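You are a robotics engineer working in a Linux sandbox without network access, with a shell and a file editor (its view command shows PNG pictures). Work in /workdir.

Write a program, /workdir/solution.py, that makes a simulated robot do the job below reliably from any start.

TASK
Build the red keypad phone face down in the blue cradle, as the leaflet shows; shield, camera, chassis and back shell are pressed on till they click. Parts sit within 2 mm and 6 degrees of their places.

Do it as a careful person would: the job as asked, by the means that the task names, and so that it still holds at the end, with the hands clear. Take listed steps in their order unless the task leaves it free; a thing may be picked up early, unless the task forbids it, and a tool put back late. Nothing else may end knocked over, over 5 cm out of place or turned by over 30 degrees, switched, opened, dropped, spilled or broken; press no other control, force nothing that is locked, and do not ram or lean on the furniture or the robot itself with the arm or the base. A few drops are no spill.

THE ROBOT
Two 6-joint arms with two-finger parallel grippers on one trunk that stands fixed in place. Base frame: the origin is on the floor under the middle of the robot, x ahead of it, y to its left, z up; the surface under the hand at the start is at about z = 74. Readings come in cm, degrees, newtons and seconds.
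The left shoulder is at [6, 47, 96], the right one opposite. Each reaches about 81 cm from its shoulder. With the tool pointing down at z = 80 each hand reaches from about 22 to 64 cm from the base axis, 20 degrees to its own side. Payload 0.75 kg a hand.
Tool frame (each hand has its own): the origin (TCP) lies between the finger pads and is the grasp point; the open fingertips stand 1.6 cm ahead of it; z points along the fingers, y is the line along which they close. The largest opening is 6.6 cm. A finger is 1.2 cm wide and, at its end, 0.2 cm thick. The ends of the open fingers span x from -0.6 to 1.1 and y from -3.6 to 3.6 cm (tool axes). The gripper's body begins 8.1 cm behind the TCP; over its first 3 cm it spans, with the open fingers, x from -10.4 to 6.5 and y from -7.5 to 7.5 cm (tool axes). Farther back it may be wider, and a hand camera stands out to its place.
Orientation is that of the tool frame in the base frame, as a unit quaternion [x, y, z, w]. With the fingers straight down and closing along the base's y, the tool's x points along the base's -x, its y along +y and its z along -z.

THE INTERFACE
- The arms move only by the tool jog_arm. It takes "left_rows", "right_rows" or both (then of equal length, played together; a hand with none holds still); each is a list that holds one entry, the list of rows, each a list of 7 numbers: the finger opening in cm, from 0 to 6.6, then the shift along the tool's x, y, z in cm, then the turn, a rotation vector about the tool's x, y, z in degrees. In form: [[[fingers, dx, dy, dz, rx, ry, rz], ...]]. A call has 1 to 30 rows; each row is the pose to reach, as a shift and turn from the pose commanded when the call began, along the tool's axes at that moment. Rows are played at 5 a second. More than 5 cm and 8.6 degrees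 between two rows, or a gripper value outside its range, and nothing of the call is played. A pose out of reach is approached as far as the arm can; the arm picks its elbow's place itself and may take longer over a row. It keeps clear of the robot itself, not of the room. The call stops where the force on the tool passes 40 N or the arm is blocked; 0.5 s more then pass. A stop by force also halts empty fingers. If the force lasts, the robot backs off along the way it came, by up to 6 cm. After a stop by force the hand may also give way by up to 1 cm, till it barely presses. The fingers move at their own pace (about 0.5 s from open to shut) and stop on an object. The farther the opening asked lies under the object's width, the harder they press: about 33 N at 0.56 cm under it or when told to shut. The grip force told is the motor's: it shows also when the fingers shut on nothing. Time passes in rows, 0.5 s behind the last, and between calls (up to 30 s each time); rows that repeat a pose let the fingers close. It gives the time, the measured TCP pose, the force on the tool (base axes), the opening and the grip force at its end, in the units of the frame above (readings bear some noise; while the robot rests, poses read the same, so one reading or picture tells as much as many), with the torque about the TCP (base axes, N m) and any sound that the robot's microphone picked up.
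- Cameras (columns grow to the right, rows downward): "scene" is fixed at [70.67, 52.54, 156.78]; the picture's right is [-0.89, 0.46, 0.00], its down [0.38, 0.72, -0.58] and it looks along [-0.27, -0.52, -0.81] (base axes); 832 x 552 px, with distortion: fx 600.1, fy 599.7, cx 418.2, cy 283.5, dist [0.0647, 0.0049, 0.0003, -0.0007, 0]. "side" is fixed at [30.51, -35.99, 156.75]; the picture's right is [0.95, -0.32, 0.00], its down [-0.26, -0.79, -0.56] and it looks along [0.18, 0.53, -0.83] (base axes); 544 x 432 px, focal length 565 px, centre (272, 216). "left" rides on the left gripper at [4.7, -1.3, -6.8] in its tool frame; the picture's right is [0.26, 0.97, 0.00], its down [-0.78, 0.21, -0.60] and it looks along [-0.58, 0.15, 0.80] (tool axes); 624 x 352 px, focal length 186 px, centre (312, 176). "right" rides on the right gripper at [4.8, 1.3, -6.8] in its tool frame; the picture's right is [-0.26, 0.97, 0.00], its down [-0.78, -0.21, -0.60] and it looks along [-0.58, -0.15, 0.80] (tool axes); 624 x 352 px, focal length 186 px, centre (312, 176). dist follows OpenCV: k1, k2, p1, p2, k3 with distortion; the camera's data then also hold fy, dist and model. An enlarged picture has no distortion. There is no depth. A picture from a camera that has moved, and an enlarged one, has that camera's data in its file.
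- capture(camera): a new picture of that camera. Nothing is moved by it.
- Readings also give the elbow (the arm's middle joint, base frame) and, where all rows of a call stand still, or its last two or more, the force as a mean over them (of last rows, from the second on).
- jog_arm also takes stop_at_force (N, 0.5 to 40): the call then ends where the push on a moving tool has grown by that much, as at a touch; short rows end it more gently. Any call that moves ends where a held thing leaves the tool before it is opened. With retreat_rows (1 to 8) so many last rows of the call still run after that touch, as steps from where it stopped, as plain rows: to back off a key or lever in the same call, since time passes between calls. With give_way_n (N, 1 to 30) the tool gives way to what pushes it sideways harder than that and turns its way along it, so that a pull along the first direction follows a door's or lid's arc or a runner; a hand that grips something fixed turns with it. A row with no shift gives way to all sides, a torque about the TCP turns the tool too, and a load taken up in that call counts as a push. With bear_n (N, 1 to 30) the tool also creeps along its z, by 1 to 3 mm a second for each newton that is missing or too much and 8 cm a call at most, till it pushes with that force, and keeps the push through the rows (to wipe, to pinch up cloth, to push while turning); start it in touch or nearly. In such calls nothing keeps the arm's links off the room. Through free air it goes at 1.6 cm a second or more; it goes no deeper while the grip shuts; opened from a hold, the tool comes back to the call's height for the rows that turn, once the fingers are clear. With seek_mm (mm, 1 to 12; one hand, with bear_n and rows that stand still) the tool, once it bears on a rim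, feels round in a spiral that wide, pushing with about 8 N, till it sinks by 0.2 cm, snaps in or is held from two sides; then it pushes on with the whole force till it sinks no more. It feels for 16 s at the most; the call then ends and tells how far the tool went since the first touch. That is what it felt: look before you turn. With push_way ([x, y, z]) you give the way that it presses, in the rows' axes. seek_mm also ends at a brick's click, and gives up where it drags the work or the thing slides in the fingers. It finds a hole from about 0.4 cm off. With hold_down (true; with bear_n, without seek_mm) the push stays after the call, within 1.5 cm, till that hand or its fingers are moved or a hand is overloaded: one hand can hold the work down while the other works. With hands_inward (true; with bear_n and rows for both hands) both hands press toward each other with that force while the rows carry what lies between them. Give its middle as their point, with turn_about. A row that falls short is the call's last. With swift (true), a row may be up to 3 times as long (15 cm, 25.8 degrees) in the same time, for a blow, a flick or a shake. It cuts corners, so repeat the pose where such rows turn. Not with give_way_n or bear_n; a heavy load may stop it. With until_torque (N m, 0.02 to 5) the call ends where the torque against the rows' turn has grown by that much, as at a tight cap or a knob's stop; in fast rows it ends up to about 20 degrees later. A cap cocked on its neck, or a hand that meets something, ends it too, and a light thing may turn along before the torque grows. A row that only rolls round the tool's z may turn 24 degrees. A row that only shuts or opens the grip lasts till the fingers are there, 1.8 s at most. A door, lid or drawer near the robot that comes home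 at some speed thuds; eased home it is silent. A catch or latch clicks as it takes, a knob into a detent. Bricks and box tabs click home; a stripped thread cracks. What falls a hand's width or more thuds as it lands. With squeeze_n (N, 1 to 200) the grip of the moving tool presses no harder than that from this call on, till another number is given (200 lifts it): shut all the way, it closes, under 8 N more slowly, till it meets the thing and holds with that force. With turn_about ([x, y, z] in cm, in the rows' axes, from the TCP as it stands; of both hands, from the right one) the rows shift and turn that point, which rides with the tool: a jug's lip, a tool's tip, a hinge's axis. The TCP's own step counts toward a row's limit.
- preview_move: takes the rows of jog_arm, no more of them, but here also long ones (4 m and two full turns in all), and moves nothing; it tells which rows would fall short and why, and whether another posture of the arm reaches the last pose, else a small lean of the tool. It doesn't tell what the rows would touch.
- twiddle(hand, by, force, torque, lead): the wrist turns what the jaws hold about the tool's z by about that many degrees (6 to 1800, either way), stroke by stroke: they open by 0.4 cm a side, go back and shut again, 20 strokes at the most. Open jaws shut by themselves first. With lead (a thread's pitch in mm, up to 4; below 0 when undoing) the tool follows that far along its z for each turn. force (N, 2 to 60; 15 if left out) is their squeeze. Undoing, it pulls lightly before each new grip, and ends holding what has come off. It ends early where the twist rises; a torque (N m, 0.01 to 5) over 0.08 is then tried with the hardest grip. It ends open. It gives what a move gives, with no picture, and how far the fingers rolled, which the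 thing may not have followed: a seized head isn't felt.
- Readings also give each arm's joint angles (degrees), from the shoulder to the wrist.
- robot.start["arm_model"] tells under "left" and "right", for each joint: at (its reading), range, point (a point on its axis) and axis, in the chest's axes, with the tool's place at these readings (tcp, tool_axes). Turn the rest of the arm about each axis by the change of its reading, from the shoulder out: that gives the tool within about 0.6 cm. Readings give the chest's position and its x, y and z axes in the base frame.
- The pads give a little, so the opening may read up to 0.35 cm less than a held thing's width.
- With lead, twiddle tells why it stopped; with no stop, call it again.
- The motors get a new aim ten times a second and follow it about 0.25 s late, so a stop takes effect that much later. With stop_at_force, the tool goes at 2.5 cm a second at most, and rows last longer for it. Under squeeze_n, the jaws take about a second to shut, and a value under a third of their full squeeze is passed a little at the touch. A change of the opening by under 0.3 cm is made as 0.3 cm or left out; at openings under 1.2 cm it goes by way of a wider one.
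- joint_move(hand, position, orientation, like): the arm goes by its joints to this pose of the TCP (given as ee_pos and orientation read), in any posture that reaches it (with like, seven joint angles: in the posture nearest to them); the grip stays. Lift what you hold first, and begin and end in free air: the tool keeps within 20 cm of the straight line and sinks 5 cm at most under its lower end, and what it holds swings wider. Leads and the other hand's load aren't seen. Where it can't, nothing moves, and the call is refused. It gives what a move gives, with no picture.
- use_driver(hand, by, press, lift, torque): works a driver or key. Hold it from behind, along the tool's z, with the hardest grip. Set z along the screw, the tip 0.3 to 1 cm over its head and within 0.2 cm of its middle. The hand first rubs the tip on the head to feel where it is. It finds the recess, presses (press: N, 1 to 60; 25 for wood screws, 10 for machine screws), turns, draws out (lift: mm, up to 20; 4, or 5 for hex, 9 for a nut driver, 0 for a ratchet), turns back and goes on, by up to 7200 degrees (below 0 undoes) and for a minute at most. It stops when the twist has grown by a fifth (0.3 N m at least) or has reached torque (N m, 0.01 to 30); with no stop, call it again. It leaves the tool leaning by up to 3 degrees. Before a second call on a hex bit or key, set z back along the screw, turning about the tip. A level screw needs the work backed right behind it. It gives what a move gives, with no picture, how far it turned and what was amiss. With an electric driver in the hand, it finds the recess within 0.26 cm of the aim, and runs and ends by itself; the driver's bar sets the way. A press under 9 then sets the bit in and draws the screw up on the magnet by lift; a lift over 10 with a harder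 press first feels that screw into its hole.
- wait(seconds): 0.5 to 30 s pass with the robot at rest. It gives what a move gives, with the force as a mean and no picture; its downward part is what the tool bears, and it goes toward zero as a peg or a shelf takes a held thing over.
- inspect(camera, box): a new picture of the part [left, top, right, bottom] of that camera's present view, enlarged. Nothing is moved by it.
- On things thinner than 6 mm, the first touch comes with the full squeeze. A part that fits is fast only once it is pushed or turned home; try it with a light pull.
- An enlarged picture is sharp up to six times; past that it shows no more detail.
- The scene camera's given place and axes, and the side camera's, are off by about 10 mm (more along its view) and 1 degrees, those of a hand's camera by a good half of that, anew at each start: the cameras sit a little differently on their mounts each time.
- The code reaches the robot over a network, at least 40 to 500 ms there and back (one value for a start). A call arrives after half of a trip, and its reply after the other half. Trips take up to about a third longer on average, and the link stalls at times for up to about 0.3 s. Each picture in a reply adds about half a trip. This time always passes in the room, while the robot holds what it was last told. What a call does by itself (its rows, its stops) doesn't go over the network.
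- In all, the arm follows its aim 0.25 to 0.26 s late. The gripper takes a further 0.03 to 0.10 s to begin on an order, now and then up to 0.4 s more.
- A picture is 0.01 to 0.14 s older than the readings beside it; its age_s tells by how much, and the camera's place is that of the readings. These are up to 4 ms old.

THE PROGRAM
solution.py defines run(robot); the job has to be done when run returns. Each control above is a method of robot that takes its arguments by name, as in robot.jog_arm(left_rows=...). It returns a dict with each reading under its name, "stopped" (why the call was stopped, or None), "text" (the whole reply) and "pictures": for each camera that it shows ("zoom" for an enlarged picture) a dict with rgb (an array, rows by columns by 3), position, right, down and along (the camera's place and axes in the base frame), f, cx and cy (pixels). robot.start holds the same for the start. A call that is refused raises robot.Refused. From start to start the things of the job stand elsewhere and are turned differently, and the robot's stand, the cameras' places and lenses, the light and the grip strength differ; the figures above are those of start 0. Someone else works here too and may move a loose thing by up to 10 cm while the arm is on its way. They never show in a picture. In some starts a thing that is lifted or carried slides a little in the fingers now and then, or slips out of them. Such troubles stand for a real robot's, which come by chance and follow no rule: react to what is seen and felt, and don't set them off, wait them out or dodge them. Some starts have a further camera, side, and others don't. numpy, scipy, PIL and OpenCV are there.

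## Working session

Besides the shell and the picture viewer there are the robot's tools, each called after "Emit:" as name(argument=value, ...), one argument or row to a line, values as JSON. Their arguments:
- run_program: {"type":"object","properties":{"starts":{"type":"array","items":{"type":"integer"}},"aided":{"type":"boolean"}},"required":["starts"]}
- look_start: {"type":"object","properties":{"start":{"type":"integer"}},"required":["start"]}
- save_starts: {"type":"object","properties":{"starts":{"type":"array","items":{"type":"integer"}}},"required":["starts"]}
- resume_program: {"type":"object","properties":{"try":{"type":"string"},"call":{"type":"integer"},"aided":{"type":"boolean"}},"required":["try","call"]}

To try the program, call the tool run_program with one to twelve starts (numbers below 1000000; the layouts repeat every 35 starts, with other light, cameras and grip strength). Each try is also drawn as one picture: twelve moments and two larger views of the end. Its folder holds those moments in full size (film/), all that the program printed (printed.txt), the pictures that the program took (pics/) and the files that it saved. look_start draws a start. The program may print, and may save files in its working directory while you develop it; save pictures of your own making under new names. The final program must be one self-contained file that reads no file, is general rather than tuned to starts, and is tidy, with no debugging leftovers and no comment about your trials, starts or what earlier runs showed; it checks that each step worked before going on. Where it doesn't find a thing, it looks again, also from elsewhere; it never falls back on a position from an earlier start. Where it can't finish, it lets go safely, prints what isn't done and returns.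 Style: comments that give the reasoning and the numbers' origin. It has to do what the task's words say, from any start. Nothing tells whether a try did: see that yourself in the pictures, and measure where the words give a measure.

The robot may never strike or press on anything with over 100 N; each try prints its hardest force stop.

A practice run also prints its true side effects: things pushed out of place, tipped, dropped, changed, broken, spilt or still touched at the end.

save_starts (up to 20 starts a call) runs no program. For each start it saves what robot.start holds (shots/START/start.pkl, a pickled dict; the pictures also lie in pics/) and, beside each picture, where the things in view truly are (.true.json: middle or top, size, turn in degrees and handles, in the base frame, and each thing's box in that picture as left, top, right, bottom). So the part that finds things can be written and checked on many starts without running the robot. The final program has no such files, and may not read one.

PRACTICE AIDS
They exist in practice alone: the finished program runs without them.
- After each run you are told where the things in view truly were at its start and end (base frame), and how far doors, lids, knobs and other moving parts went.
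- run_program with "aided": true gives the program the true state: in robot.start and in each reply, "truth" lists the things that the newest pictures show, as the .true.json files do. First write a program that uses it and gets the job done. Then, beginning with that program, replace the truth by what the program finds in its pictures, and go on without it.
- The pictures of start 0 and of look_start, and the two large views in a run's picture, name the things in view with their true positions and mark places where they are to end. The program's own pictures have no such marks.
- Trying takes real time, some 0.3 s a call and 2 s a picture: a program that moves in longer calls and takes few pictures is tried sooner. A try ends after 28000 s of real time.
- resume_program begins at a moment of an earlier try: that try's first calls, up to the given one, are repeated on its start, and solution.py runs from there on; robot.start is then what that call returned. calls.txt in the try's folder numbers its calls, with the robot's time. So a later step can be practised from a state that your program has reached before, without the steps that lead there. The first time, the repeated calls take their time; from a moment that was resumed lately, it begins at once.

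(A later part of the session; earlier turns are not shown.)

```bash
cd /workdir; cat src/h_job.py
```

```text
from g_plan import *

# ------------------------------------------------------------------ the job

HOVER = 3.0  # height from which a part or its place is first looked at closely
PRESSES = (12, 20, 27, 33)  # N, in turn; push fits take 6 to 30, and the robot stops at 40
SQUEEZE = 14  # N; the parts weigh a few grams, and the pads sink in under a hard grip


class Builder:
    def __init__(self, robot):
        self.scene, self.arms = Scene(), [Arm(robot, hand) for hand in ("left", "right")]
        self.active = None  # the arm that is over the bench; the other one is parked
        self.taken_from, self.hold_seen, self.empty_grips = None, False, 0

    # ---- getting about

    @staticmethod
    def parking(arm):
        """A pose of the base frame, high and near the shoulder, that leaves the bench to the other arm."""
        return pose(place=arm.linkage.shoulder + [19, -5 * arm.side, 6]) @ DOWN

    def travel(self, arm, joints):
        """Go by the joints, lifted just enough to clear everything, so that a part that slips has a short fall."""
        if self.active not in (None, arm):
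            self.park()
        self.active = arm
        relief = Relief(self.scene.things(), 1.2)
        if arm.opening == 0 and not arm.held:
            arm.grip(arm.gap + 0.5)
        # Among the parts there is no room to open the fingers wide.
        if arm.adrift or (not arm.held and relief.depth(arm.tool, finger_points(arm.gap, OPEN)) > -0.3):
            arm.straight(above(arm.tool, 2.5))
        if arm.adrift:
            arm.jump(above(arm.command, 1))
        arm.opening = 0 if arm.held else OPEN
        tools = arm.tool_at(np.linspace(arm.joints, joints, 25))
        points = [BODY_POINTS, finger_points(arm.gap, arm.gap if arm.held else OPEN)[::4]]
        if arm.held:
            points.append(carry(arm.held.grip, arm.held.feet[::3]))
        lift = relief.depth(tools, np.vstack(points)) + 2
        # Rise and sink at 45 degrees at most between neighbouring points.
        lift = np.clip(np.max(lift - length(tools[:, None, :3, 3] - tools[:, :3, 3]), 1), 0, 25)
        up, down = above(tools[0], np.linspace(0, lift[0], 4)), above(tools[-1], np.linspace(lift[-1], 0, 4))
        path = arm.joints_for(np.vstack([up[1:], above(tools, lift), down[1:]]))
        arm.follow(np.clip(path, *(arm.linkage.limits + [1, -1]).T), 1.8 if arm.held else 2.5)

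    def park(self):
        arm = self.active
        if arm and arm.fixes:
            self.travel(arm, arm.linkage.backward(self.parking(arm)))
        elif arm:
            arm.jump(self.parking(arm))
        self.active = None

    @staticmethod
    def insist(step, *arguments):
        """Do a step, afresh if the robot has cut a move short."""
        for _ in range(3):
            with suppress(Stopped):
                return step(*arguments)
        raise Trouble("the arm keeps meeting something")

    # ---- finding things

    def find_bench(self, arm):
        """Calibrate an arm's camera, and find the bench from high above with it."""
        self.park()
        self.active, arm.base = arm, shift(48, 4, 74)  # the middle of the stretch of table that both arms reach
        for x, y, way in ((33, 12, 0), (36, 18, -15), (30, 6, 15), (38, 8, 0), (33, 22, -25)):
            arm.jump(shift(x, y * arm.side, 103) @ leaning(180 + way * arm.side, -36))
            if arm.mount is arm.read_mount and calibrate_mount(arm) < 0.7:
                arm.mount = arm.read_mount
            elif self.scene.look(arm):
                return
        raise Trouble(f"the {arm.hand} camera does not find the cradle")

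    def view(self, point, distance=17, whim=0.0):
        """Look at a point of the scene with whichever arm suits; gives the arm and its pictures, if any."""
        planner = Planner(self.scene, None)
        offers = [(*planner.viewpoint(arm, point, distance, whim), arm) for arm in self.arms if arm.fixes]
        cost, tool, arm = min(offers, key=lambda offer: offer[0] + 2 * (offer[2] is not self.active))
        if not np.isfinite(cost):
            return arm, None
        self.travel(arm, arm.joints_for(tool))
        return arm, self.scene.look(arm)

    def sight(self, part, point, distance, whim):
        arm, pictures = self.view(point, distance, whim)
        return bool(pictures) and self.scene.find(arm, part, pictures[0])

    def hunt(self, part, everywhere=True):
        """Find a part: first where it was last, then all over the bench, and once more from other sides."""
        last = part.centre() * [1, 1, 0] + MAT * UP
        stations = lattice([-15, -5, 6], np.arange(-24, 25, 12), [MAT])
        stations = stations[np.argsort(length(stations - last))]
        views = [(last, 17, 0), (last, 14, 3)]
        views += everywhere * [(point, distance, whim) for distance, whim in ((17, 0), (15, 3)) for point in (*stations, last)]
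        for point, distance, whim in views:
            # What shows poorly, or far from the middle of the view, must show again in a view of its own.
            if self.sight(part, point, distance, whim) and (
                    self.scene.shares[part] > 0.6 and length((part.centre() - point)[:2]) < 4 - 2 * part.covers
                    or self.sight(part, part.centre(), 15, 1)):
                return
        if everywhere:
            raise Trouble(f"the {part.name} is nowhere to be seen")

    def survey(self):
        """Find every part. Large ones come first, so that they aren't mistaken for small ones of their colour."""
        parts = sorted(self.scene.parts, key=lambda part: -part.size[0] * part.size[1])
        for arm in self.arms:
            self.insist(arm.jump, self.parking(arm))
        for arm in self.arms[::-1]:
            self.insist(self.find_bench, arm)
            for part in parts:
                if not part.known and part.pose[1, 3] * arm.side > 0:
                    self.insist(self.hunt, part, False)
        for part in parts:
            if not part.known:
                self.insist(self.hunt, part)

    def check(self, arm, part, across=None):
        """A close look at a part; if it isn't quite where it should be, search around there. False if it isn't seen."""
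        part.known = True
        pictures = self.scene.look(arm, part.centre(), across or 2.2 + 0.6 * part.size[1])
        if pictures and self.scene.shares.get(part, 0) < 0.75:
            self.scene.refind(arm, part, pictures)
        if pictures and part is not arm.held:
            self.scene.review(arm, part, pictures)
        # With the right pose 0.6 to 0.85 of a part's edges are found, with a wrong one seldom more than a third.
        seen = bool(pictures) and self.scene.shares.get(part, 1) > 0.45
        part.known = seen or part is arm.held
        return seen

    # ---- fine moves

    @staticmethod
    def line_up(arm, tool, within):
        """Come down to 1.3 cm over a pose, again if need be, till the tool is turned as wanted within so many degrees."""
        for attempt in range(4):
            if attempt:
                arm.straight(above(tool, 2.5))
            arm.straight(above(tool, 1.3))
            if length(difference(tool, arm.tool)[3:]) < within:
                return

    @staticmethod
    def sink(arm, tool, heights, within):
        """Go down over a pose by fine moves. At the last height, go on till the fingertips are within so many cm.
        False if they stay much farther off."""
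        goals = carry(tool, TIP) + np.outer([*heights, *heights[-1:] * 9], UP)
        for number, goal in enumerate(goals):
            miss = (carry(arm.tool, TIP) - goal) / (within * np.array([1, 1, 1.5 + 0.3 * heights[-1] / within]))
            if number >= len(heights) and length(miss) < 1 + 0.12 * (number - len(heights)):
                return True
            arm.edge(goal)
        return length(carry(arm.tool, TIP) - goals[-1]) < 3 * within

    @staticmethod
    def land(arm, tool, within):
        """Go down the last bit to a pose at which the held part touches. False if it has caught on something."""
        for height in (0.1, -0.02, -0.02, -0.04):
            arm.edge(carry(tool, TIP) + height * UP, touching=True)
            miss = carry(arm.tool, TIP) - carry(tool, TIP)
            if miss[2] < 0.06 and length(miss[:2]) < within:
                return True
        # The lowest wall of a pocket is 1.3 mm high.
        return miss[2] < (0.12 if length(miss[:2]) > within else 0.18)

    # ---- handling

    def pick(self, arm, part, grasp):
        """Take a part and lift it, unless it isn't where the grasp was planned for or the fingers close on it badly."""
        planned, width, square = part.pose, float(grip_width(part, grasp)), is_square(part, grasp)
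        self.travel(arm, arm.joints_for(above(part.pose @ grasp, HOVER)))
        for stage in range(2):
            if not self.check(arm, part) or length(carry(part.pose, part.hull) - carry(planned, part.hull)).max() > 0.25 + 0.02 * width:
                return
            if stage == 0:
                planner, tool = Planner(self.scene, part), part.pose @ grasp
                spare = next((s for s in (1.1, 0.8, 0.55) if planner.overlap(planner.roomy, tool[None], [width], s) < 0), SPARE)
                arm.opening = min(width + spare, OPEN)
                self.line_up(arm, tool, 1.0)
        # Fingers that have shut on nothing were too high.
        tool = above(part.pose @ grasp, -0.04 * min(self.empty_grips, 3))
        if not self.sink(arm, tool, (0.6, 0.2, 0), 0.05):
            return
        arm.grip(0, 1.2, squeeze_n=SQUEEZE)
        self.empty_grips = self.empty_grips + 1 if arm.gap < 0.12 else 0
        # Under this squeeze the opening reads 0.03 to 0.15 cm less than the part's width.
        if not (width - 0.35 if square else 0.12) < arm.gap < width + 0.08 or (carry(arm.tool, TIP) - carry(tool, TIP))[2] < -0.17:
            return
        # The fingers centre the part between them and turn it square to their tips.
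        grip = inverse(arm.tool) @ part.pose
        skew = square * np.degrees((grip[:3, :3] @ grasp[:3, 1])[0])
        grip = nudged(grip, [0, -carry(grip, part.body.middle)[1], 0, 0, 0, skew], TIP)
        self.taken_from, lifted = arm.tool @ grip, above(arm.tool, 1.5)
        part.known = False
        arm.straight(lifted)
        # A hand that has stayed down has hold of something fixed as well.
        if arm.gap > 0.1 and arm.tool[2, 3] > lifted[2, 3] - 1.0:
            arm.held, part.grip = part, grip
            part.spread = self.scene.LOOSE / (4 if square else 1)
            self.in_hand(arm)

    def in_hand(self, arm, across=None):
        """Look at the held part, which updates its pose in the fingers. False if it isn't seen there."""
        arm.riders(arm.tool)
        self.hold_seen = self.check(arm, arm.held, across)
        return self.hold_seen

    def aim(self, arm, place, planned):
        """Look at the held part and at the pose that place() gives for it. Gives the tool pose that takes it there,
        raised till the fingers have room. Raises Stopped if the hold is no longer the planned one."""
        part, seen = arm.held, self.hold_seen
        lost = not self.in_hand(arm, 3 + 0.6 * part.size[1]) and seen
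        slip = difference(part.grip, planned)
        if lost or length(slip[:3]) > 0.3 or length(slip[3:]) > 6:
            raise Stopped
        planner, tool = Planner(self.scene, part), place() @ inverse(part.grip)
        return above(tool, np.clip(planner.overlap(planner.tight, tool[None], [arm.gap])[0], 0, 0.3))

    def lower(self, arm, place, precise):
        """Bring the held part down to a pose, afresh if it catches on something. False if it does so every time."""
        part, planned = arm.held, arm.held.grip
        clear = 0.55 if part.covers else 0.3  # the pins and the cradle's guides stand 0.4 high, the pockets' walls 0.2
        within = 0.6 if precise and not part.small else 1.2
        self.travel(arm, arm.joints_for(above(place() @ inverse(planned), HOVER)))
        for attempt in range(6 if precise else 1):
            if attempt:
                arm.straight(above(arm.tool, clear + 0.1), 0.5)
            tool = self.aim(arm, place, planned)
            # A part that has caught on something may have tilted in the fingers.
            if not attempt or length(difference(tool, arm.tool)[3:]) > 2 * within:
                self.line_up(arm, tool, within)
                if precise:
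                    self.sink(arm, self.aim(arm, place, planned), (clear + 0.6, clear + 0.35), 0.1)
                tool = self.aim(arm, place, planned)
            # What is left of the tool's turn can't be mended now, so aim the part's middle rather than the fingertips.
            turned = arm.tool[:3, :3]
            tool = pose(turned, carry(tool @ part.grip, part.middle) - turned @ carry(part.grip, part.middle))
            self.sink(arm, tool, (clear + 0.15, clear), 0.035 if precise else 0.2)
            if self.land(arm, tool, 0.1 if precise else 0.5):
                if part.small or part.covers or not precise:
                    return True
                # A flat part sinks too little into its place for the arm to tell, but it is large enough to be seen to fit.
                self.aim(arm, place, planned)
                if np.abs(part.offset()[:2]).max() < 0.055:
                    return True
        return False

    def put(self, arm, place, precise):
        """Lower the held part to a pose and let it go; place gives the pose, which follows the latest look."""
        part = arm.held
        if self.lower(arm, place, precise) and precise and part.pressed_in_hand:
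            arm.grip(0, squeeze_n=200)
            arm.bear_down(carry(part.grip, part.middle), PRESSES)
        planner, width = Planner(self.scene, part), grip_width(part, inverse(part.grip))
        spare = next((s for s in (0.8, 0.55) if planner.overlap(planner.tight, arm.tool[None], [width], s) < -0.03), SPARE)
        arm.release()
        arm.grip(max(width + spare, arm.gap + SPARE + 0.1))
        if arm.gap < arm.opening - 0.15:
            # Fingers that have opened against walls would lift them.
            arm.grip((width + arm.gap) / 2)
        arm.straight(above(arm.tool, 2.0), 0.5)
        arm.grip(min(width + 2.5, OPEN))
        # A part that neither is in its place nor shows plainly is sought afresh, from another side.
        part.spread = self.scene.LOOSE
        part.known = precise and self.check(arm, part) and (
            part.seated(0.22 if part.clicks else 0.11) or (self.scene.shares.get(part, 0) > 0.75 and not part.small))

    def deliver(self, arm, bearable):
        """Put the held part in its place (True) or, if this hold won't do for that, where it can be taken afresh."""
        part = arm.held
        planner, grasp = Planner(self.scene, part), inverse(part.grip)[None]
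        (cost,), (offer,) = planner.seating(arm, grasp, 0.3)
        if self.hold_seen and cost < bearable:
            self.put(arm, lambda: part.goal() @ offer, True)
            return True
        spot = planner.detour(self.arms, [(arm, grasp, np.zeros(1))])[3]
        self.put(arm, lambda: self.taken_from if spot is None else spot, False)
        return False

    def press(self, part):
        """Press on the middle of a part with the shut fingertips till it clicks."""
        top = part.high * UP
        point = carry(part.pose, top)
        arm, tool, edge = Planner(self.scene, part).push(self.arms, point)
        self.travel(arm, arm.joints_for(above(tool, HOVER)))
        if not self.check(arm, part) or not part.seated(0.3):
            return
        arm.opening = 0
        tool = pose(place=carry(part.pose, top) - point) @ tool
        self.line_up(arm, tool, 2)
        part.known = False
        if self.sink(arm, tool, (0.6, 0.25), 0.07):
            arm.edge(carry(tool, TIP), touching=True)
            arm.bear_down(edge, PRESSES)
        arm.straight(above(arm.tool, 3))
        arm.grip(OPEN)
        part.spread = self.scene.LOOSE
        self.check(arm, part)

    # ---- fitting

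    def snaps(self):
        return sum(arm.snaps for arm in self.arms)

    def fit(self, part):
        """Bring one part into its place. Each round goes on from what is known of the part by then."""
        tried, puts, presses, snaps = [], 0, 0, self.snaps()
        for _ in range(70):
            # The more holds have failed, the more awkward a direct way to the place may be.
            bearable = 9 + 3 * len(tried)
            with suppress(Stopped):
                if self.active and self.active.held:
                    puts += self.deliver(self.active, bearable)
                elif part.clicks and self.snaps() > snaps:
                    part.pose, part.known, part.spread = part.twin(part.goal(), part.pose), True, self.scene.LYING / 4
                    return
                elif not part.known:
                    self.hunt(part)
                elif not part.clicks and part.seated(part.leeway if part.fitted or puts > 2 else 0.11):
                    return
                elif part.clicks and part.seated(0.3) and presses < 2:
                    presses += 1
                    self.press(part)
                else:
                    arm, grasp = Planner(self.scene, part).first_hold(self.arms, tried, bearable)
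                    tried, presses = tried + [part.pose @ grasp], 0
                    self.pick(arm, part, grasp)
        raise Trouble(f"the {part.name} does not go into its place")

    def confirm(self, parts):
        """Make sure that loose parts are still in their places, before they get covered."""
        arm = self.view(2 * UP, 15)[0]
        for part in parts:
            part.known = self.check(arm, part) and part.seated(part.leeway)

    def build(self):
        self.survey()
        loose = []
        for part in self.scene.parts:
            if part.covers and loose:
                self.insist(self.confirm, loose)
                for earlier in [earlier for earlier in loose if not earlier.known]:
                    self.fit(earlier)
                loose = []
            self.fit(part)
            part.fitted = True
            loose += [part] * (not part.clicks)

    def finish(self):
        """Put back a part that is still held, and take the hand away."""
        while self.active and self.active.held:
            self.put(self.active, lambda: self.taken_from, False)
        self.park()


def run(robot):
    builder = Builder(robot)
    try:
        builder.build()
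    except Trouble as trouble:
        missing = ", ".join(part.name for part in builder.scene.parts if not part.fitted)
        print(f"Stopped, as {trouble}. Not fitted: {missing}.")
    with suppress(Trouble):
        builder.insist(builder.finish)
```

```bash
cd /workdir; cat src/d_arm.py src/e_space.py
```

```text
from a_geometry import *
from c_vision import *

# --------------------------------------------------------------------- arm

MOVING = [0, 1, 3, 4, 5, 6]  # the third of the seven joints is locked
# Friction: a joint stands still while its command minus its angle lies in a band, but for a slow creep toward the
# band's middle. Middle and half width in degrees, and the share crept in one call; fitted to small moves in free air.
BAND_MIDDLE = np.array([0.0, -1.48, -0.43, 0.05, -0.02, 0.05])
BAND_HALF = np.array([0.2, 1.22, 0.52, 0.13, 0.25, 0.23])
CREEP = np.array([0.11, 0.03, 0.15, 0.02, 0.08, 0.05])
# The robot plays each pose with a random error: so many degrees in each joint, and so many cm along the arm.
JITTER, REACH_JITTER = np.array([0.06, 0.17, 0.1, 0.12, 0.13, 0.17]), 0.06
STIFFNESS = np.array([1.5, 5.0, 6.5, 0.5, 2.5, 0.25])  # N m a degree, from pressing on the table
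OPEN = 6.6
TIP = np.array([0.3, 0.0, 1.6])  # between the fingertips, in the tool's frame


class Linkage:
    """Kinematics of one arm in the base frame: waist, shoulder, elbow and a three-axis wrist."""

    def __init__(self, start, hand):
        model = start["arm_model"][hand]
        points = np.array(model["point"])
        self.shoulder = points[1] + start["chest position"]
        upper = points[3] - points[1]
        self.upper, self.fore, self.hand = length(upper), length(points[5] - points[3]), length(model["tcp"] - points[5])
        # The upper arm is cranked: it leans forward by this much at a reading of zero.
        forward = np.cross(model["axis"][1], UP)
        self.crank = np.degrees(np.arctan2(upper @ forward, upper[2])) - model["at"][1]
        mirror = np.sign(model["axis"][0][2])
        self.signs = np.array([mirror, 1, 1, mirror, 1, mirror])
        self.limits = np.array(model["range"])[MOVING]
        self.farthest = self.limits[1, 1] - 0.3  # the shoulder's forward limit is what ends the reach

    def forward(self, joints):
        a = np.moveaxis(joints * self.signs, -1, 0)
        return (pose(place=self.shoulder) @ spin(2, a[0]) @ spin(1, a[1] + self.crank) @ shift(0, 0, self.upper)
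                @ spin(1, a[2] - self.crank) @ shift(0, 0, self.fore)
                @ spin(2, a[3]) @ spin(1, a[4]) @ shift(0, 0, self.hand) @ spin(2, a[5]))

    def backward(self, T):
        """Joint angles with the elbow up and the wrist bent down; a pose out of reach gives a straight arm."""
        wrist = T[..., :3, 3] - self.hand * T[..., :3, 2] - self.shoulder
        waist = np.degrees(np.arctan2(wrist[..., 1], wrist[..., 0]))
        bend = np.arccos(np.clip((length(wrist) ** 2 - self.upper ** 2 - self.fore ** 2) / (2 * self.upper * self.fore), -1, 1))
        lean = angle(wrist, UP) - np.degrees(np.arctan2(self.fore * np.sin(bend), self.upper + self.fore * np.cos(bend)))
        bend = np.degrees(bend)
        M = inverse(spin(2, waist) @ spin(1, lean + bend)) @ T
        wrist_angles = np.degrees([np.arctan2(M[..., 1, 2], M[..., 0, 2]), np.arccos(np.clip(M[..., 2, 2], -1, 1)),
                                   np.arctan2(M[..., 2, 1], -M[..., 2, 0])])
        return np.stack([waist, lean - self.crank, bend + self.crank, *wrist_angles], -1) * self.signs

    def room(self, joints):
        """Degrees left before a joint's limit, a nearly straight elbow or a nearly straight wrist."""
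        to_limit = np.minimum(joints - self.limits[:, 0], self.limits[:, 1] - joints).min(-1)
        return np.minimum(to_limit, np.minimum((joints[..., 2] - self.crank - 18) / 2, joints[..., 4] - 15))


class Arm:
    """One arm: where its tool truly is in the scene, learnt from its camera, and how to bring it somewhere."""

    # Errors to be learnt: the scene's pose in the base frame, joint zeros, sag of the joints under their load,
    # and a fixed error of the tool's frame. Their usual sizes come from fits to many views.
    DOUBT = np.r_[10, 10, 1, 0.7, 0.7, 8, np.full(6, 3.0), np.full(3, 0.7), np.full(3, 0.1), np.full(3, 0.4)]
    UNEXPLAINED = np.r_[np.full(3, 0.03), np.full(3, 0.08)]

    def __init__(self, robot, hand):
        self.robot, self.hand, self.linkage = robot, hand, Linkage(robot.start, hand)
        self.side = np.sign(self.linkage.shoulder[1])
        self.snaps, self.held, self.other = 0, None, None
        self.read(robot.start)
        self.command, self.opening = self.linkage.forward(self.joints), OPEN
        self.read_mount = inverse(self.command) @ Picture(robot.start["pictures"][hand]).read_pose
        self.mount, self.cast = self.read_mount, np.zeros(3)
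        self.band_offset, self.jitter, self.adrift = np.zeros(6), np.zeros(6), False
        self.base, self.errors, self.error_spread = np.eye(4), np.zeros(len(self.DOUBT)), spread(self.DOUBT)
        self.fixes, self.leftover = [], np.zeros(6)
        self.fingers = [Thing("finger", finger(side)) for side in SIDES]

    # ---- where the tool is

    def read(self, reply):
        tool = pose(Rotation.from_quat(reply[self.hand + "_orientation"]).as_matrix(), reply[self.hand + "_ee_pos"])
        self.joints, self.gap = self.linkage.backward(tool), reply[self.hand + "_finger_gap"]

    def _sagged(self, joints, errors):
        """True joint angles: the zeros are off, and shoulder, elbow and wrist yield with their level lever."""
        linkage, true = self.linkage, joints + errors[..., 6:12]
        upper = np.sin(np.radians(joints[..., 1] + linkage.crank))
        fore = np.sin(np.radians(joints[..., 1] + joints[..., 2]))
        hand = np.sin(np.radians(joints[..., 1] + joints[..., 2] + joints[..., 4] * np.cos(np.radians(joints[..., 3]))))
        true[..., [1, 2, 4]] += errors[..., 12:15] * vector(upper + fore + 0.3 * hand, fore + 0.3 * hand, hand)
        return true

    def _ends(self, errors):
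        return inverse(nudged(self.base, errors[..., :6])), nudged(np.eye(4), errors[..., 15:])

    def _model(self, joints, errors):
        before, after = self._ends(errors)
        return before @ self.linkage.forward(self._sagged(joints, errors)) @ after

    def _sensitivity(self, joints):
        """The modelled tool poses and their derivatives by the errors."""
        tools = self._model(joints[..., None, :], self.errors + 1e-3 * np.eye(len(self.errors) + 1, len(self.errors), -1))
        return tools[..., 0, :, :], np.swapaxes(difference(tools[..., 1:, :, :], tools[..., :1, :, :]), -1, -2) / 1e-3

    def _nearness(self, joints):
        """What the model left unexplained at the last fix still holds close to that posture."""
        return np.exp(-length(joints - self.fixes[-1][0]) / 25) if self.fixes else np.zeros(np.shape(joints)[:-1])

    def tool_at(self, joints):
        return nudged(self._model(joints, self.errors), self._nearness(joints)[..., None] * self.leftover)

    def joints_for(self, tools):
        before, after = self._ends(self.errors)
        true = self.linkage.backward(inverse(before) @ tools @ inverse(after))
        true = self.linkage.backward(
            inverse(before) @ nudged(tools, -self._nearness(true - self.errors[6:12])[..., None] * self.leftover) @ inverse(after))
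        joints = true
        for _ in range(3):
            joints = joints + true - self._sagged(joints, self.errors)
        return joints

    def room(self, tools):
        """Degrees that the joints have to spare at these tool poses; negative where they are out of reach."""
        joints = self.joints_for(tools)
        true_bend = self._sagged(joints, self.errors)[..., 2] - self.linkage.crank
        return np.minimum(self.linkage.room(joints), (true_bend - 18) / 2)

    @property
    def tool(self):
        return self.tool_at(self.joints)

    def tool_spread(self):
        slopes = self._sensitivity(self.joints)[1]
        return slopes @ self.error_spread @ slopes.T + spread(self.UNEXPLAINED * (2.5 - self._nearness(self.joints)))

    def learn(self, tool):
        """Note where the tool was seen to be, and fit the errors to all such fixes."""
        # Fixes from nearly the same posture share their error, so the newest stands for them all.
        self.fixes = [fix for fix in self.fixes if length(fix[0] - self.joints) > 6] + [(self.joints, tool)]
        joints, seen = map(np.array, zip(*self.fixes))
        for _ in range(3):
            tools, slopes = self._sensitivity(joints)
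            misses = difference(seen, tools) / self.UNEXPLAINED
            weights = 1 / np.sqrt(1 + np.mean(misses ** 2, 1) / 100)[:, None]
            rows = (slopes * (weights / self.UNEXPLAINED)[..., None]).reshape(-1, len(self.errors))
            self.error_spread = np.linalg.inv(rows.T @ rows + spread(1 / self.DOUBT))
            self.errors = self.errors + self.error_spread @ (rows.T @ (misses * weights).ravel() - self.errors / self.DOUBT ** 2)
        self.leftover = difference(tool, self._model(self.joints, self.errors))

    # ---- pictures

    def picture(self, point=None, across=None):
        """A new picture: the whole view, or an enlargement that is so many cm high at a point of the tool's frame."""
        if point is None:
            shot = self.robot.capture(camera=self.hand)["pictures"][self.hand]
        else:
            whole = Picture(self.robot.start["pictures"][self.hand])
            seen = carry(inverse(self.mount), point)
            half = whole.size / 2 * np.clip(across * whole.f / seen[2] / whole.size[1], 1 / 6, 1)
            middle = np.clip(whole.pixels(seen), half, whole.size - half)
            box = np.rint(np.r_[middle - half, middle + half]).astype(int).tolist()
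            shot = self.robot.inspect(camera=self.hand, box=box)["pictures"]["zoom"]
        picture = Picture(shot, point is None)
        picture.joints = self.joints = self.linkage.backward(picture.read_pose @ inverse(self.read_mount))
        return picture

    def riders(self, tool):
        """The fingers and what they hold, posed for this pose of the tool."""
        for thing, side in zip(self.fingers, SIDES):
            thing.pose = tool @ shift(0, side * self.gap / 2, 0)
        if self.held:
            self.held.pose = tool @ self.held.grip
        return self.fingers + [self.held] * bool(self.held)

    # ---- moving

    def release(self):
        """Note that the held part has left the fingers."""
        self.riders(self.tool)
        self.held.grip, self.held.known, self.held = None, False, None

    def heed(self, reply):
        """Take in the reply to a move. Raises Stopped if the robot has cut the move short."""
        self.read(reply)
        # A push fit snaps as it goes home and pops if it comes out again.
        sounds = reply["text"].partition("heard:")[2].partition("\n")[0]
        self.snaps += sounds.count("snap") - sounds.count("pop")
        short = "out of reach" in reply["text"]
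        self.adrift |= short
        # After a stop the robot commands both arms to about where they are; only a move by the joints makes it certain.
        for arm in (self, self.other) if reply["stopped"] else ():
            arm.read(reply)
            arm.command, arm.adrift = arm.linkage.forward(arm.joints + arm.band(arm.joints)[0]), True
        if self.held and (self.gap < 0.1 or "left the tool" in reply["text"]):
            self.release()
            raise Stopped
        if reply["stopped"] or short:
            raise Stopped

    def jog(self, commands, **options):
        """Play poses of the base frame as rows, with more between them where a step would be too long."""
        while len(commands):
            batch = [self.command]
            while len(commands) and len(batch) <= 30:
                step = difference(commands[0], batch[-1])
                pieces = int(max(length(step[:3]) / 4.5, length(step[3:]) / 8)) + 1
                batch.append(nudged(batch[-1], step / pieces))
                commands = commands[1:] if pieces == 1 else commands
            rows = difference(inverse(self.command) @ np.array(batch[1:]), np.eye(4))
            self.command = batch[-1]
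            self.heed(self.robot.jog_arm(**{self.hand + "_rows": [[[self.opening, *row] for row in rows.tolist()]]}, **options))

    def jump(self, tool):
        """A move by the joints, in free air, to a pose of the base frame."""
        with suppress(self.robot.Refused):
            reply = self.robot.joint_move(hand=self.hand, position=tool[:3, 3].tolist(),
                                          orientation=Rotation.from_matrix(tool[:3, :3]).as_quat().tolist(),
                                          like=np.insert(self.linkage.backward(tool), 2, 0).tolist())
            self.command, self.adrift = tool, False
            self.heed(reply)

    def grip(self, opening, seconds=0.5, **options):
        """Work the fingers, with a fine move that keeps their tips in place and down, and give them their time in a rest."""
        self.opening = float(np.clip(opening, 0, OPEN))
        self.edge(carry(self.tool, TIP) - 0.04 * UP, True, **options)
        self.heed(self.robot.wait(seconds=seconds))

    def band(self, joints):
        """Middles and half widths of the friction bands. The shoulder's sinks and widens as the arm reaches out."""
        lever = np.sin(np.radians(joints[..., 1] + self.linkage.crank)) + np.sin(np.radians(joints[..., 1] + joints[..., 2]))
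        load = (lever - 1.6)[..., None] * np.eye(6)[1]
        return BAND_MIDDLE + self.band_offset - 0.9 * load, BAND_HALF + 0.5 * load

    def follow(self, path, pace):
        """Go through joint angles, at pace cm a row. Each command leads by the band, so all joints set off together."""
        path = np.vstack([self.joints, path])
        steps = np.abs(difference(self.linkage.forward(path[1:]), self.linkage.forward(path[:-1])))
        cost = np.r_[0, np.cumsum(np.maximum(length(steps[:, :3]) / pace, length(steps[:, 3:]) / 6) + 1e-6)]
        # The first rows take up the bands, and the last ones slow down.
        marks = np.r_[0, 0, np.arange(0.4, cost[-1] - 0.5), max(cost[-1] - 0.25, cost[-1] * 0.7), cost[-1]]
        rows = np.array([np.interp(marks, cost, joint) for joint in path.T]).T
        ways = np.diff(rows[1:], axis=0)
        leads = np.clip(ways[np.clip(np.arange(len(rows)) - 2, 0, None)] / 0.03, -1, 1)
        middles, halves = self.band(rows)
        commands = rows + middles + leads * halves
        commands[0] = (commands[1] + self.linkage.backward(self.command)) / 2
        self.jog(self.linkage.forward(commands))
        self.jitter = np.zeros(6)

    def straight(self, tool, pace=0.8):
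        """A straight move of the tool to a pose of the scene."""
        start = self.tool
        self.follow(self.joints_for(nudged(start, np.outer(np.linspace(0.1, 1, 10), difference(tool, start)))), pace)

    def edge(self, goal, touching=False, upright=0.6, **options):
        """A fine move that brings the fingertips to a point; upright is the weight of a miss in height. The command is
        only shifted, since the robot plays turns with an error of about 0.3 degrees. The shift allows for the joints
        that will stick, and keeps the shoulder's command off its limit."""
        before, commanded = self.joints, self.linkage.backward(self.command)
        probes = 0.01 * np.eye(6)
        tools = self.tool_at(np.vstack([before, before + probes]))
        here = carry(tools, TIP)
        point_slopes, turn_slopes = (here[1:] - here[0]) / 0.01, difference(tools[1:], tools[0])[:, 3:] / 0.01
        command_slopes = (self.linkage.backward(nudged(self.command, probes[:3])) - commanded) / 0.01
        middle, half = self.band(before)
        along = REACH_JITTER * unit(carry(self.command, [0, 0, -self.linkage.hand]) - self.linkage.shoulder) @ command_slopes
        draws = DICE.normal(size=(20, 1, 7)) @ np.vstack([np.diag(JITTER), along])
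        draws = np.vstack([draws, -draws])

        def slack(shifts):
            """Each joint's command, counted from the middle of its band. A small shift keeps most of the last error."""
            return commanded + shifts @ command_slopes - middle - before + 0.8 * np.exp(-length(shifts) / 1.5)[..., None] * self.jitter

        def motion(slacks):
            return slacks - np.clip(slacks, -half, half) * (1 - CREEP)

        def merit(shifts):
            moved = motion(slack(shifts) + draws)
            miss = (here[0] + moved @ point_slopes - goal) * [1, 1, upright]
            beyond = np.maximum(commanded[1] + shifts @ command_slopes[:, 1] - self.linkage.farthest, 0)
            return -np.mean(length(miss) ** 2 + (0.04 * length(moved @ turn_slopes)) ** 2, 0) - (0.01 * length(shifts)) ** 2 - beyond ** 2

        way = self.base[:3, :3] @ (goal - here[0])
        step = max((climb(merit, way, spread([size] * 3), 9) for size in (0.2, 0.8)), key=lambda found: found[1])[0]
        # A row that stands still makes the wrist wander, by 1 mm at the tips.
        step, pieces = unit(step) * max(length(step), 0.04), int(length(step) / 0.25) + 1
        self.jog(nudged(self.command, np.outer(np.arange(1, pieces + 1) / pieces, np.r_[step, 0, 0, 0])), **options)
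        if not touching:
            # How each joint has moved tells the error that it was played with; a little of that error is lasting.
            usual, grid = np.hypot(JITTER, along), np.linspace(-4, 4, 41)[:, None]
            guesses = slack(step) + grid * usual
            odds = np.exp(-0.5 * grid ** 2) * (np.exp(-0.5 * ((motion(guesses) + before - self.joints) / (0.06 + 0.15 * usual)) ** 2) + 1e-9)
            error = np.sum(odds * guesses, 0) / odds.sum(0) - (self.linkage.backward(self.command) - middle - before)
            self.jitter, self.band_offset = 0.9 * error, 0.98 * self.band_offset - 0.1 * error

    def bear_down(self, point, forces, snaps):
        """Press with a point of the tool's frame that rests on something, harder and harder till so many snaps are
        heard or the point slides off. Each joint's command leads by its own share of the load: a command that is
        merely lowered would also push sideways, with some two thirds of the force."""
        heights = carry(self.linkage.forward(self.joints + 0.01 * np.eye(7, 6, -1)), point)[:, 2]
        per_newton = np.degrees(heights[0] - heights[1:]) / STIFFNESS
        rest, spot, wanted, last = self.linkage.backward(self.command), carry(self.tool, point), self.snaps + snaps, 0
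        for force in np.minimum(forces, (self.linkage.farthest - rest[1]) / per_newton[1]):
            ramp = np.r_[np.linspace(last, force, 6)[1:], force, force]
            self.jog(self.linkage.forward(rest + np.outer(ramp, per_newton)))
            last = force
            if self.snaps >= wanted or length((carry(self.tool, point) - spot)[:2]) > 0.3:
                break
        self.jog(self.linkage.forward(rest + np.outer(np.linspace(last, 0, 5)[1:], per_newton)))
from a_geometry import *
from b_models import *
from c_vision import *
from d_arm import *

# ------------------------------------------------------- parts and free space


class Part(Thing):
    """A part of the phone. seat is its place in the frame of its host; it looks the same every period degrees."""

    def __init__(self, build, host, seat, period=360, clicks=False, hollow=False, body=None):
        x, y = STANDS[build.__name__][:2]
        super().__init__(build.__name__, build(), shift(x, y, STAND))
        self.host, self.seat, self.period, self.clicks = host, shift(*seat), period, clicks
        self.body = body or self.solids[0]  # what the fingers may grip
        self.hull = self.corners[ConvexHull(self.corners).vertices]
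        self.small, self.covers = self.size[0] < 3, self.size[0] > 10
        self.pressed_in_hand = clicks and self.size[0] < 1.5  # fingertips would slide off so small a top
        self.leeway = 0.22 if self.covers else 0.16  # for seated(), which counts a turn as well: this keeps within 2 mm
        self.known, self.fitted, self.grip, self.spread = False, False, None, spread(np.ones(6))
        self._sample_faces()
        # Points that may touch a support. A hollow part rests on its rim alone.
        step = max(0.15, self.size[0] / 60)
        outline = cv2.convexHull(self.corners[:, :2].astype(np.float32))[:, 0]
        rim = np.vstack([np.linspace(a, b, int(length(b - a) / step) + 1, False) for a, b in zip(outline, np.roll(outline, 1, 0))])
        upper = self.solids[0].corners[:, 2].max()
        sole = self.points[(self.normals[:, 2] < -0.9) & (not hollow)]
        crown = self.points[self.points[:, 2] > upper - 0.01]
        self.feet = np.vstack([np.c_[rim, np.full(len(rim), z)] for z in (0, upper)] + [sole[::2], crown[::4]])

    def _sample_faces(self):
        """Evenly spread points on the outside, with paint and normal, found by rays from six sides."""
        self.step = np.sqrt(self.size[0] * self.size[1] / np.clip(25 * self.size[0] * self.size[1], 110, 300))
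        found, alone = [], [Thing("", self.solids)]
        for axis in range(3):
            counts = [1 if k == axis else max(2, round(self.size[k] / self.step)) for k in range(3)]
            grid = lattice(*[(np.arange(n) + 0.5) / n - 0.5 for n in counts]) * self.size + self.middle
            area = np.prod(self.size) / self.size[axis] / len(grid)
            for side in SIDES:
                eye = self.middle + 1000 * side * np.eye(3)[axis]
                hits = Hits(alone, pose(place=eye), grid - eye)
                good = (hits.thing == 0) & (hits.normal[:, axis] * side > 0.7)
                points = eye + hits.depth[good, None] * (grid - eye)[good]
                found.append((points, hits.normal[good], hits.paint[good], area / np.abs(hits.normal[good, axis])))
        # Small marks would fall between the points, so each gets one of its own.
        marks = [solid for solid in self.solids if solid.flat and solid.radius < min(0.6, self.size[0] / 8)]
        found += [([mark.middle], [UP], [PAINT_NAMES.index(mark.paint)], [0.02 * self.size[0] * self.size[1]]) for mark in marks]
        self.points, self.normals, self.paints, self.areas = map(np.concatenate, zip(*found))
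        self.areas *= self.paints != PAINT_NAMES.index("glass")
        self.area = self.areas[self.normals[:, 2] > 0.7].sum()

    def twin(self, T, like):
        """Of the poses that look like T, the one turned least from another pose."""
        turned = heading(inverse(T) @ like)
        return T @ spin(2, np.round(turned / self.period) * self.period if self.period else turned)

    def goal(self):
        return self.host.pose @ self.seat

    def offset(self):
        return difference(self.pose, self.twin(self.goal(), self.pose))

    def seated(self, within):
        """Whether the part lies no farther from its place than this, sideways, and about as level and low as that allows.
        The pockets leave 0.5 mm all round, and a part that has caught on a wall lies at least twice as far to one side."""
        off, radius, rise = self.offset(), self.size[:2].max() / 2, 0.7 * (within - 0.1)
        aside = length(off[:2]) + 0.7 * radius * abs(np.radians(off[5])) - 0.02 * self.small
        return bool(aside < within and length(off[3:5]) < 0.7 + np.degrees(rise / radius) and abs(off[2]) < 0.1 + 1.5 * rise + 0.15 / radius)

    def offers(self):
        """Poses, relative to the goal, in which the part may be offered to its place, and the cost of each. A round
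        part may have any heading. A small one may go in with one edge first, which lets the hand lean farther."""
        if not self.period:
            return spin(2, np.arange(0, 360, 20)), np.zeros(18)
        slants = [np.eye(4)] + [spin(axis, degrees) for axis in (0, 1) for degrees in (-9, -5, 5, 9) if self.size[0] < 1.5]
        slants = np.array(slants)
        return shift(0, 0, -carry(slants, self.corners)[..., 2].min(1)) @ slants, (tilt(slants) / 4) ** 2


def kit():
    """The bench, and the parts in the order of the leaflet."""
    cradle = Thing("bench", bench())
    front = Part(housing, cradle, (0, 0, 1.4), body=block(0, 0, 12.4, 5.4, 0, 0.35, "red", 0.7))
    # The board is too thin to be pinched off a flat top, so it is taken by its card holder.
    main = Part(board, front, (0, 0, 0.6), body=block(0.71, 0, 2.63, 1.82, 0.15, 0.44, "steel"))
    inner = Part(chassis, front, (0, 0, 0.35), clicks=True, hollow=True)
    return cradle, [
        front, Part(display, front, (2.0, 0, 0.135)), Part(keypad, front, (-2.9, 0, 0)),
        Part(earpiece, front, (5.29, 0, 0.135), 180), Part(microphone, front, (-5.58, 0, 0.135), 180), main,
        Part(shield, main, (-2.8, 0, 0.09), 180, clicks=True, hollow=True), Part(camera, main, (4.81, 0, 0.09), 90, clicks=True),
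        Part(buzzer, main, (-4.7, -1.3, 0.09), 0), inner, Part(loudspeaker, inner, (-4.3, 0, 0.92), 0),
        Part(lamp, inner, (4.7, 1.6, 0.92), 0), Part(battery, inner, (0.41, 0, 0.92)),
        Part(shell, inner, (0, 0, 0.92), clicks=True, hollow=True)]


class Relief:
    """The height of things over the table, on a grid. margin widens them (or narrows them, if negative)."""

    CELL, CORNER, SHAPE = 0.05, np.array([-25.0, -42.0]), (1000, 1680)
    # Room that is not ours: the neighbouring kits, one with a tall column, and the leaflet, which leans back.
    KEEP_OUT = [block(2, 38.5, 24, 14, 0, 3, "table"), block(2, -38.5, 24, 14, 0, 5.5, "table"),
                block(10.5, -36.8, 5, 4, 0, 19, "table"), *[block(26 + k, 0, 20, 90, 0, 2 * k + 1, "table") for k in range(9)]]

    def __init__(self, things, margin=0.0):
        self.map = np.zeros(self.SHAPE, np.float32)
        bodies = [solid.corners for solid in self.KEEP_OUT]
        bodies += [carry(thing.pose, solid.corners) for thing in things for solid in thing.solids if not solid.flat]
        for corners in sorted(bodies, key=lambda corners: corners[:, 2].max()):
            outline = np.rint(16 * (corners[:, 1::-1] - self.CORNER[::-1]) / self.CELL).astype(np.int32)
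            cv2.fillConvexPoly(self.map, cv2.convexHull(outline), float(corners[:, 2].max()), shift=4)
        square = np.ones((2 * round(abs(margin) / self.CELL) + 1,) * 2, np.uint8)
        self.map = (cv2.dilate if margin > 0 else cv2.erode)(self.map, square)

    def at(self, points):
        cells = np.clip(((points[..., :2] - self.CORNER) / self.CELL + 0.5).astype(int), 0, np.array(self.SHAPE) - 1)
        return self.map[cells[..., 0], cells[..., 1]]

    def depth(self, poses, points):
        """For each pose, how far its deepest point lies below the relief; negative if all are clear of it."""
        flat = poses.reshape(-1, 4, 4)
        batches = (carry(flat[k:k + 500], points) for k in range(0, len(flat), 500))
        return np.concatenate([(self.at(p) - p[..., 2]).max(-1) for p in batches]).reshape(poses.shape[:-2])

    def rest(self, part, poses, slack):
        """The poses let down till the part touches, how far its middle then lies within the points of touch,
        and how much these differ in height."""
        feet = carry(poses, part.feet)
        ground = self.at(feet)
        sunk = ground - feet[..., 2]
        deepest = sunk.max(-1)
        ways = spin(2, np.arange(0, 360, 30))[:, :2, 0]
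        reach = (feet[..., :2] - carry(poses, part.middle)[..., None, :2]).astype(np.float32) @ ways.T.astype(np.float32)
        clear = sunk < deepest[..., None] - slack
        reach[clear] = -9
        ledge = np.where(clear, -99, ground).max(-1) - np.where(clear, 99, ground).min(-1)
        return shift(0, 0, deepest) @ poses, reach.max(-2).min(-1), ledge


def finger_points(*gaps):
    """Points round both fingers, closer toward the tips, in the tool's frame."""
    low, high = finger()[0].corners.reshape(2, 4, 3)
    rings = []
    for back in (0, 0.15, 0.35, 0.6, 0.9, 1.3, 1.8, 2.4, 3.2, 4.1):
        corners = high + (low - high) * back / (high[0, 2] - low[0, 2])
        rings += [np.linspace(a, b, int(length(b - a) / (0.13 + 0.3 * back)) + 1, False) for a, b in zip(corners, np.roll(corners, 1, 0))]
    return np.vstack([(np.vstack(rings) + [0, gap / 2, 0]) * [1, side, 1] for gap in gaps for side in SIDES])


# The rest of the hand: the fingers' roots and rail, the holder that stands out on one side, the camera on the other,
# and the wrist. The outer sizes are those of the robot's description.
BODY_POINTS = np.vstack([lattice([-2.7, 0, 2.7], np.linspace(-7.5, 7.5, 8), [-5.5, -8.1, -11.0]),
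                         lattice([-10.4, -8.2, -6.0], [-2.6, 0, 2.6], [-8.1, -11.0, -13.0]),
                         lattice([4.3, 6.5], [-2.4, 0, 2.4], [-6.0, -8.1]), lattice([-4, 4], [-4, 4], [-14, -17, -20, -23])])
```

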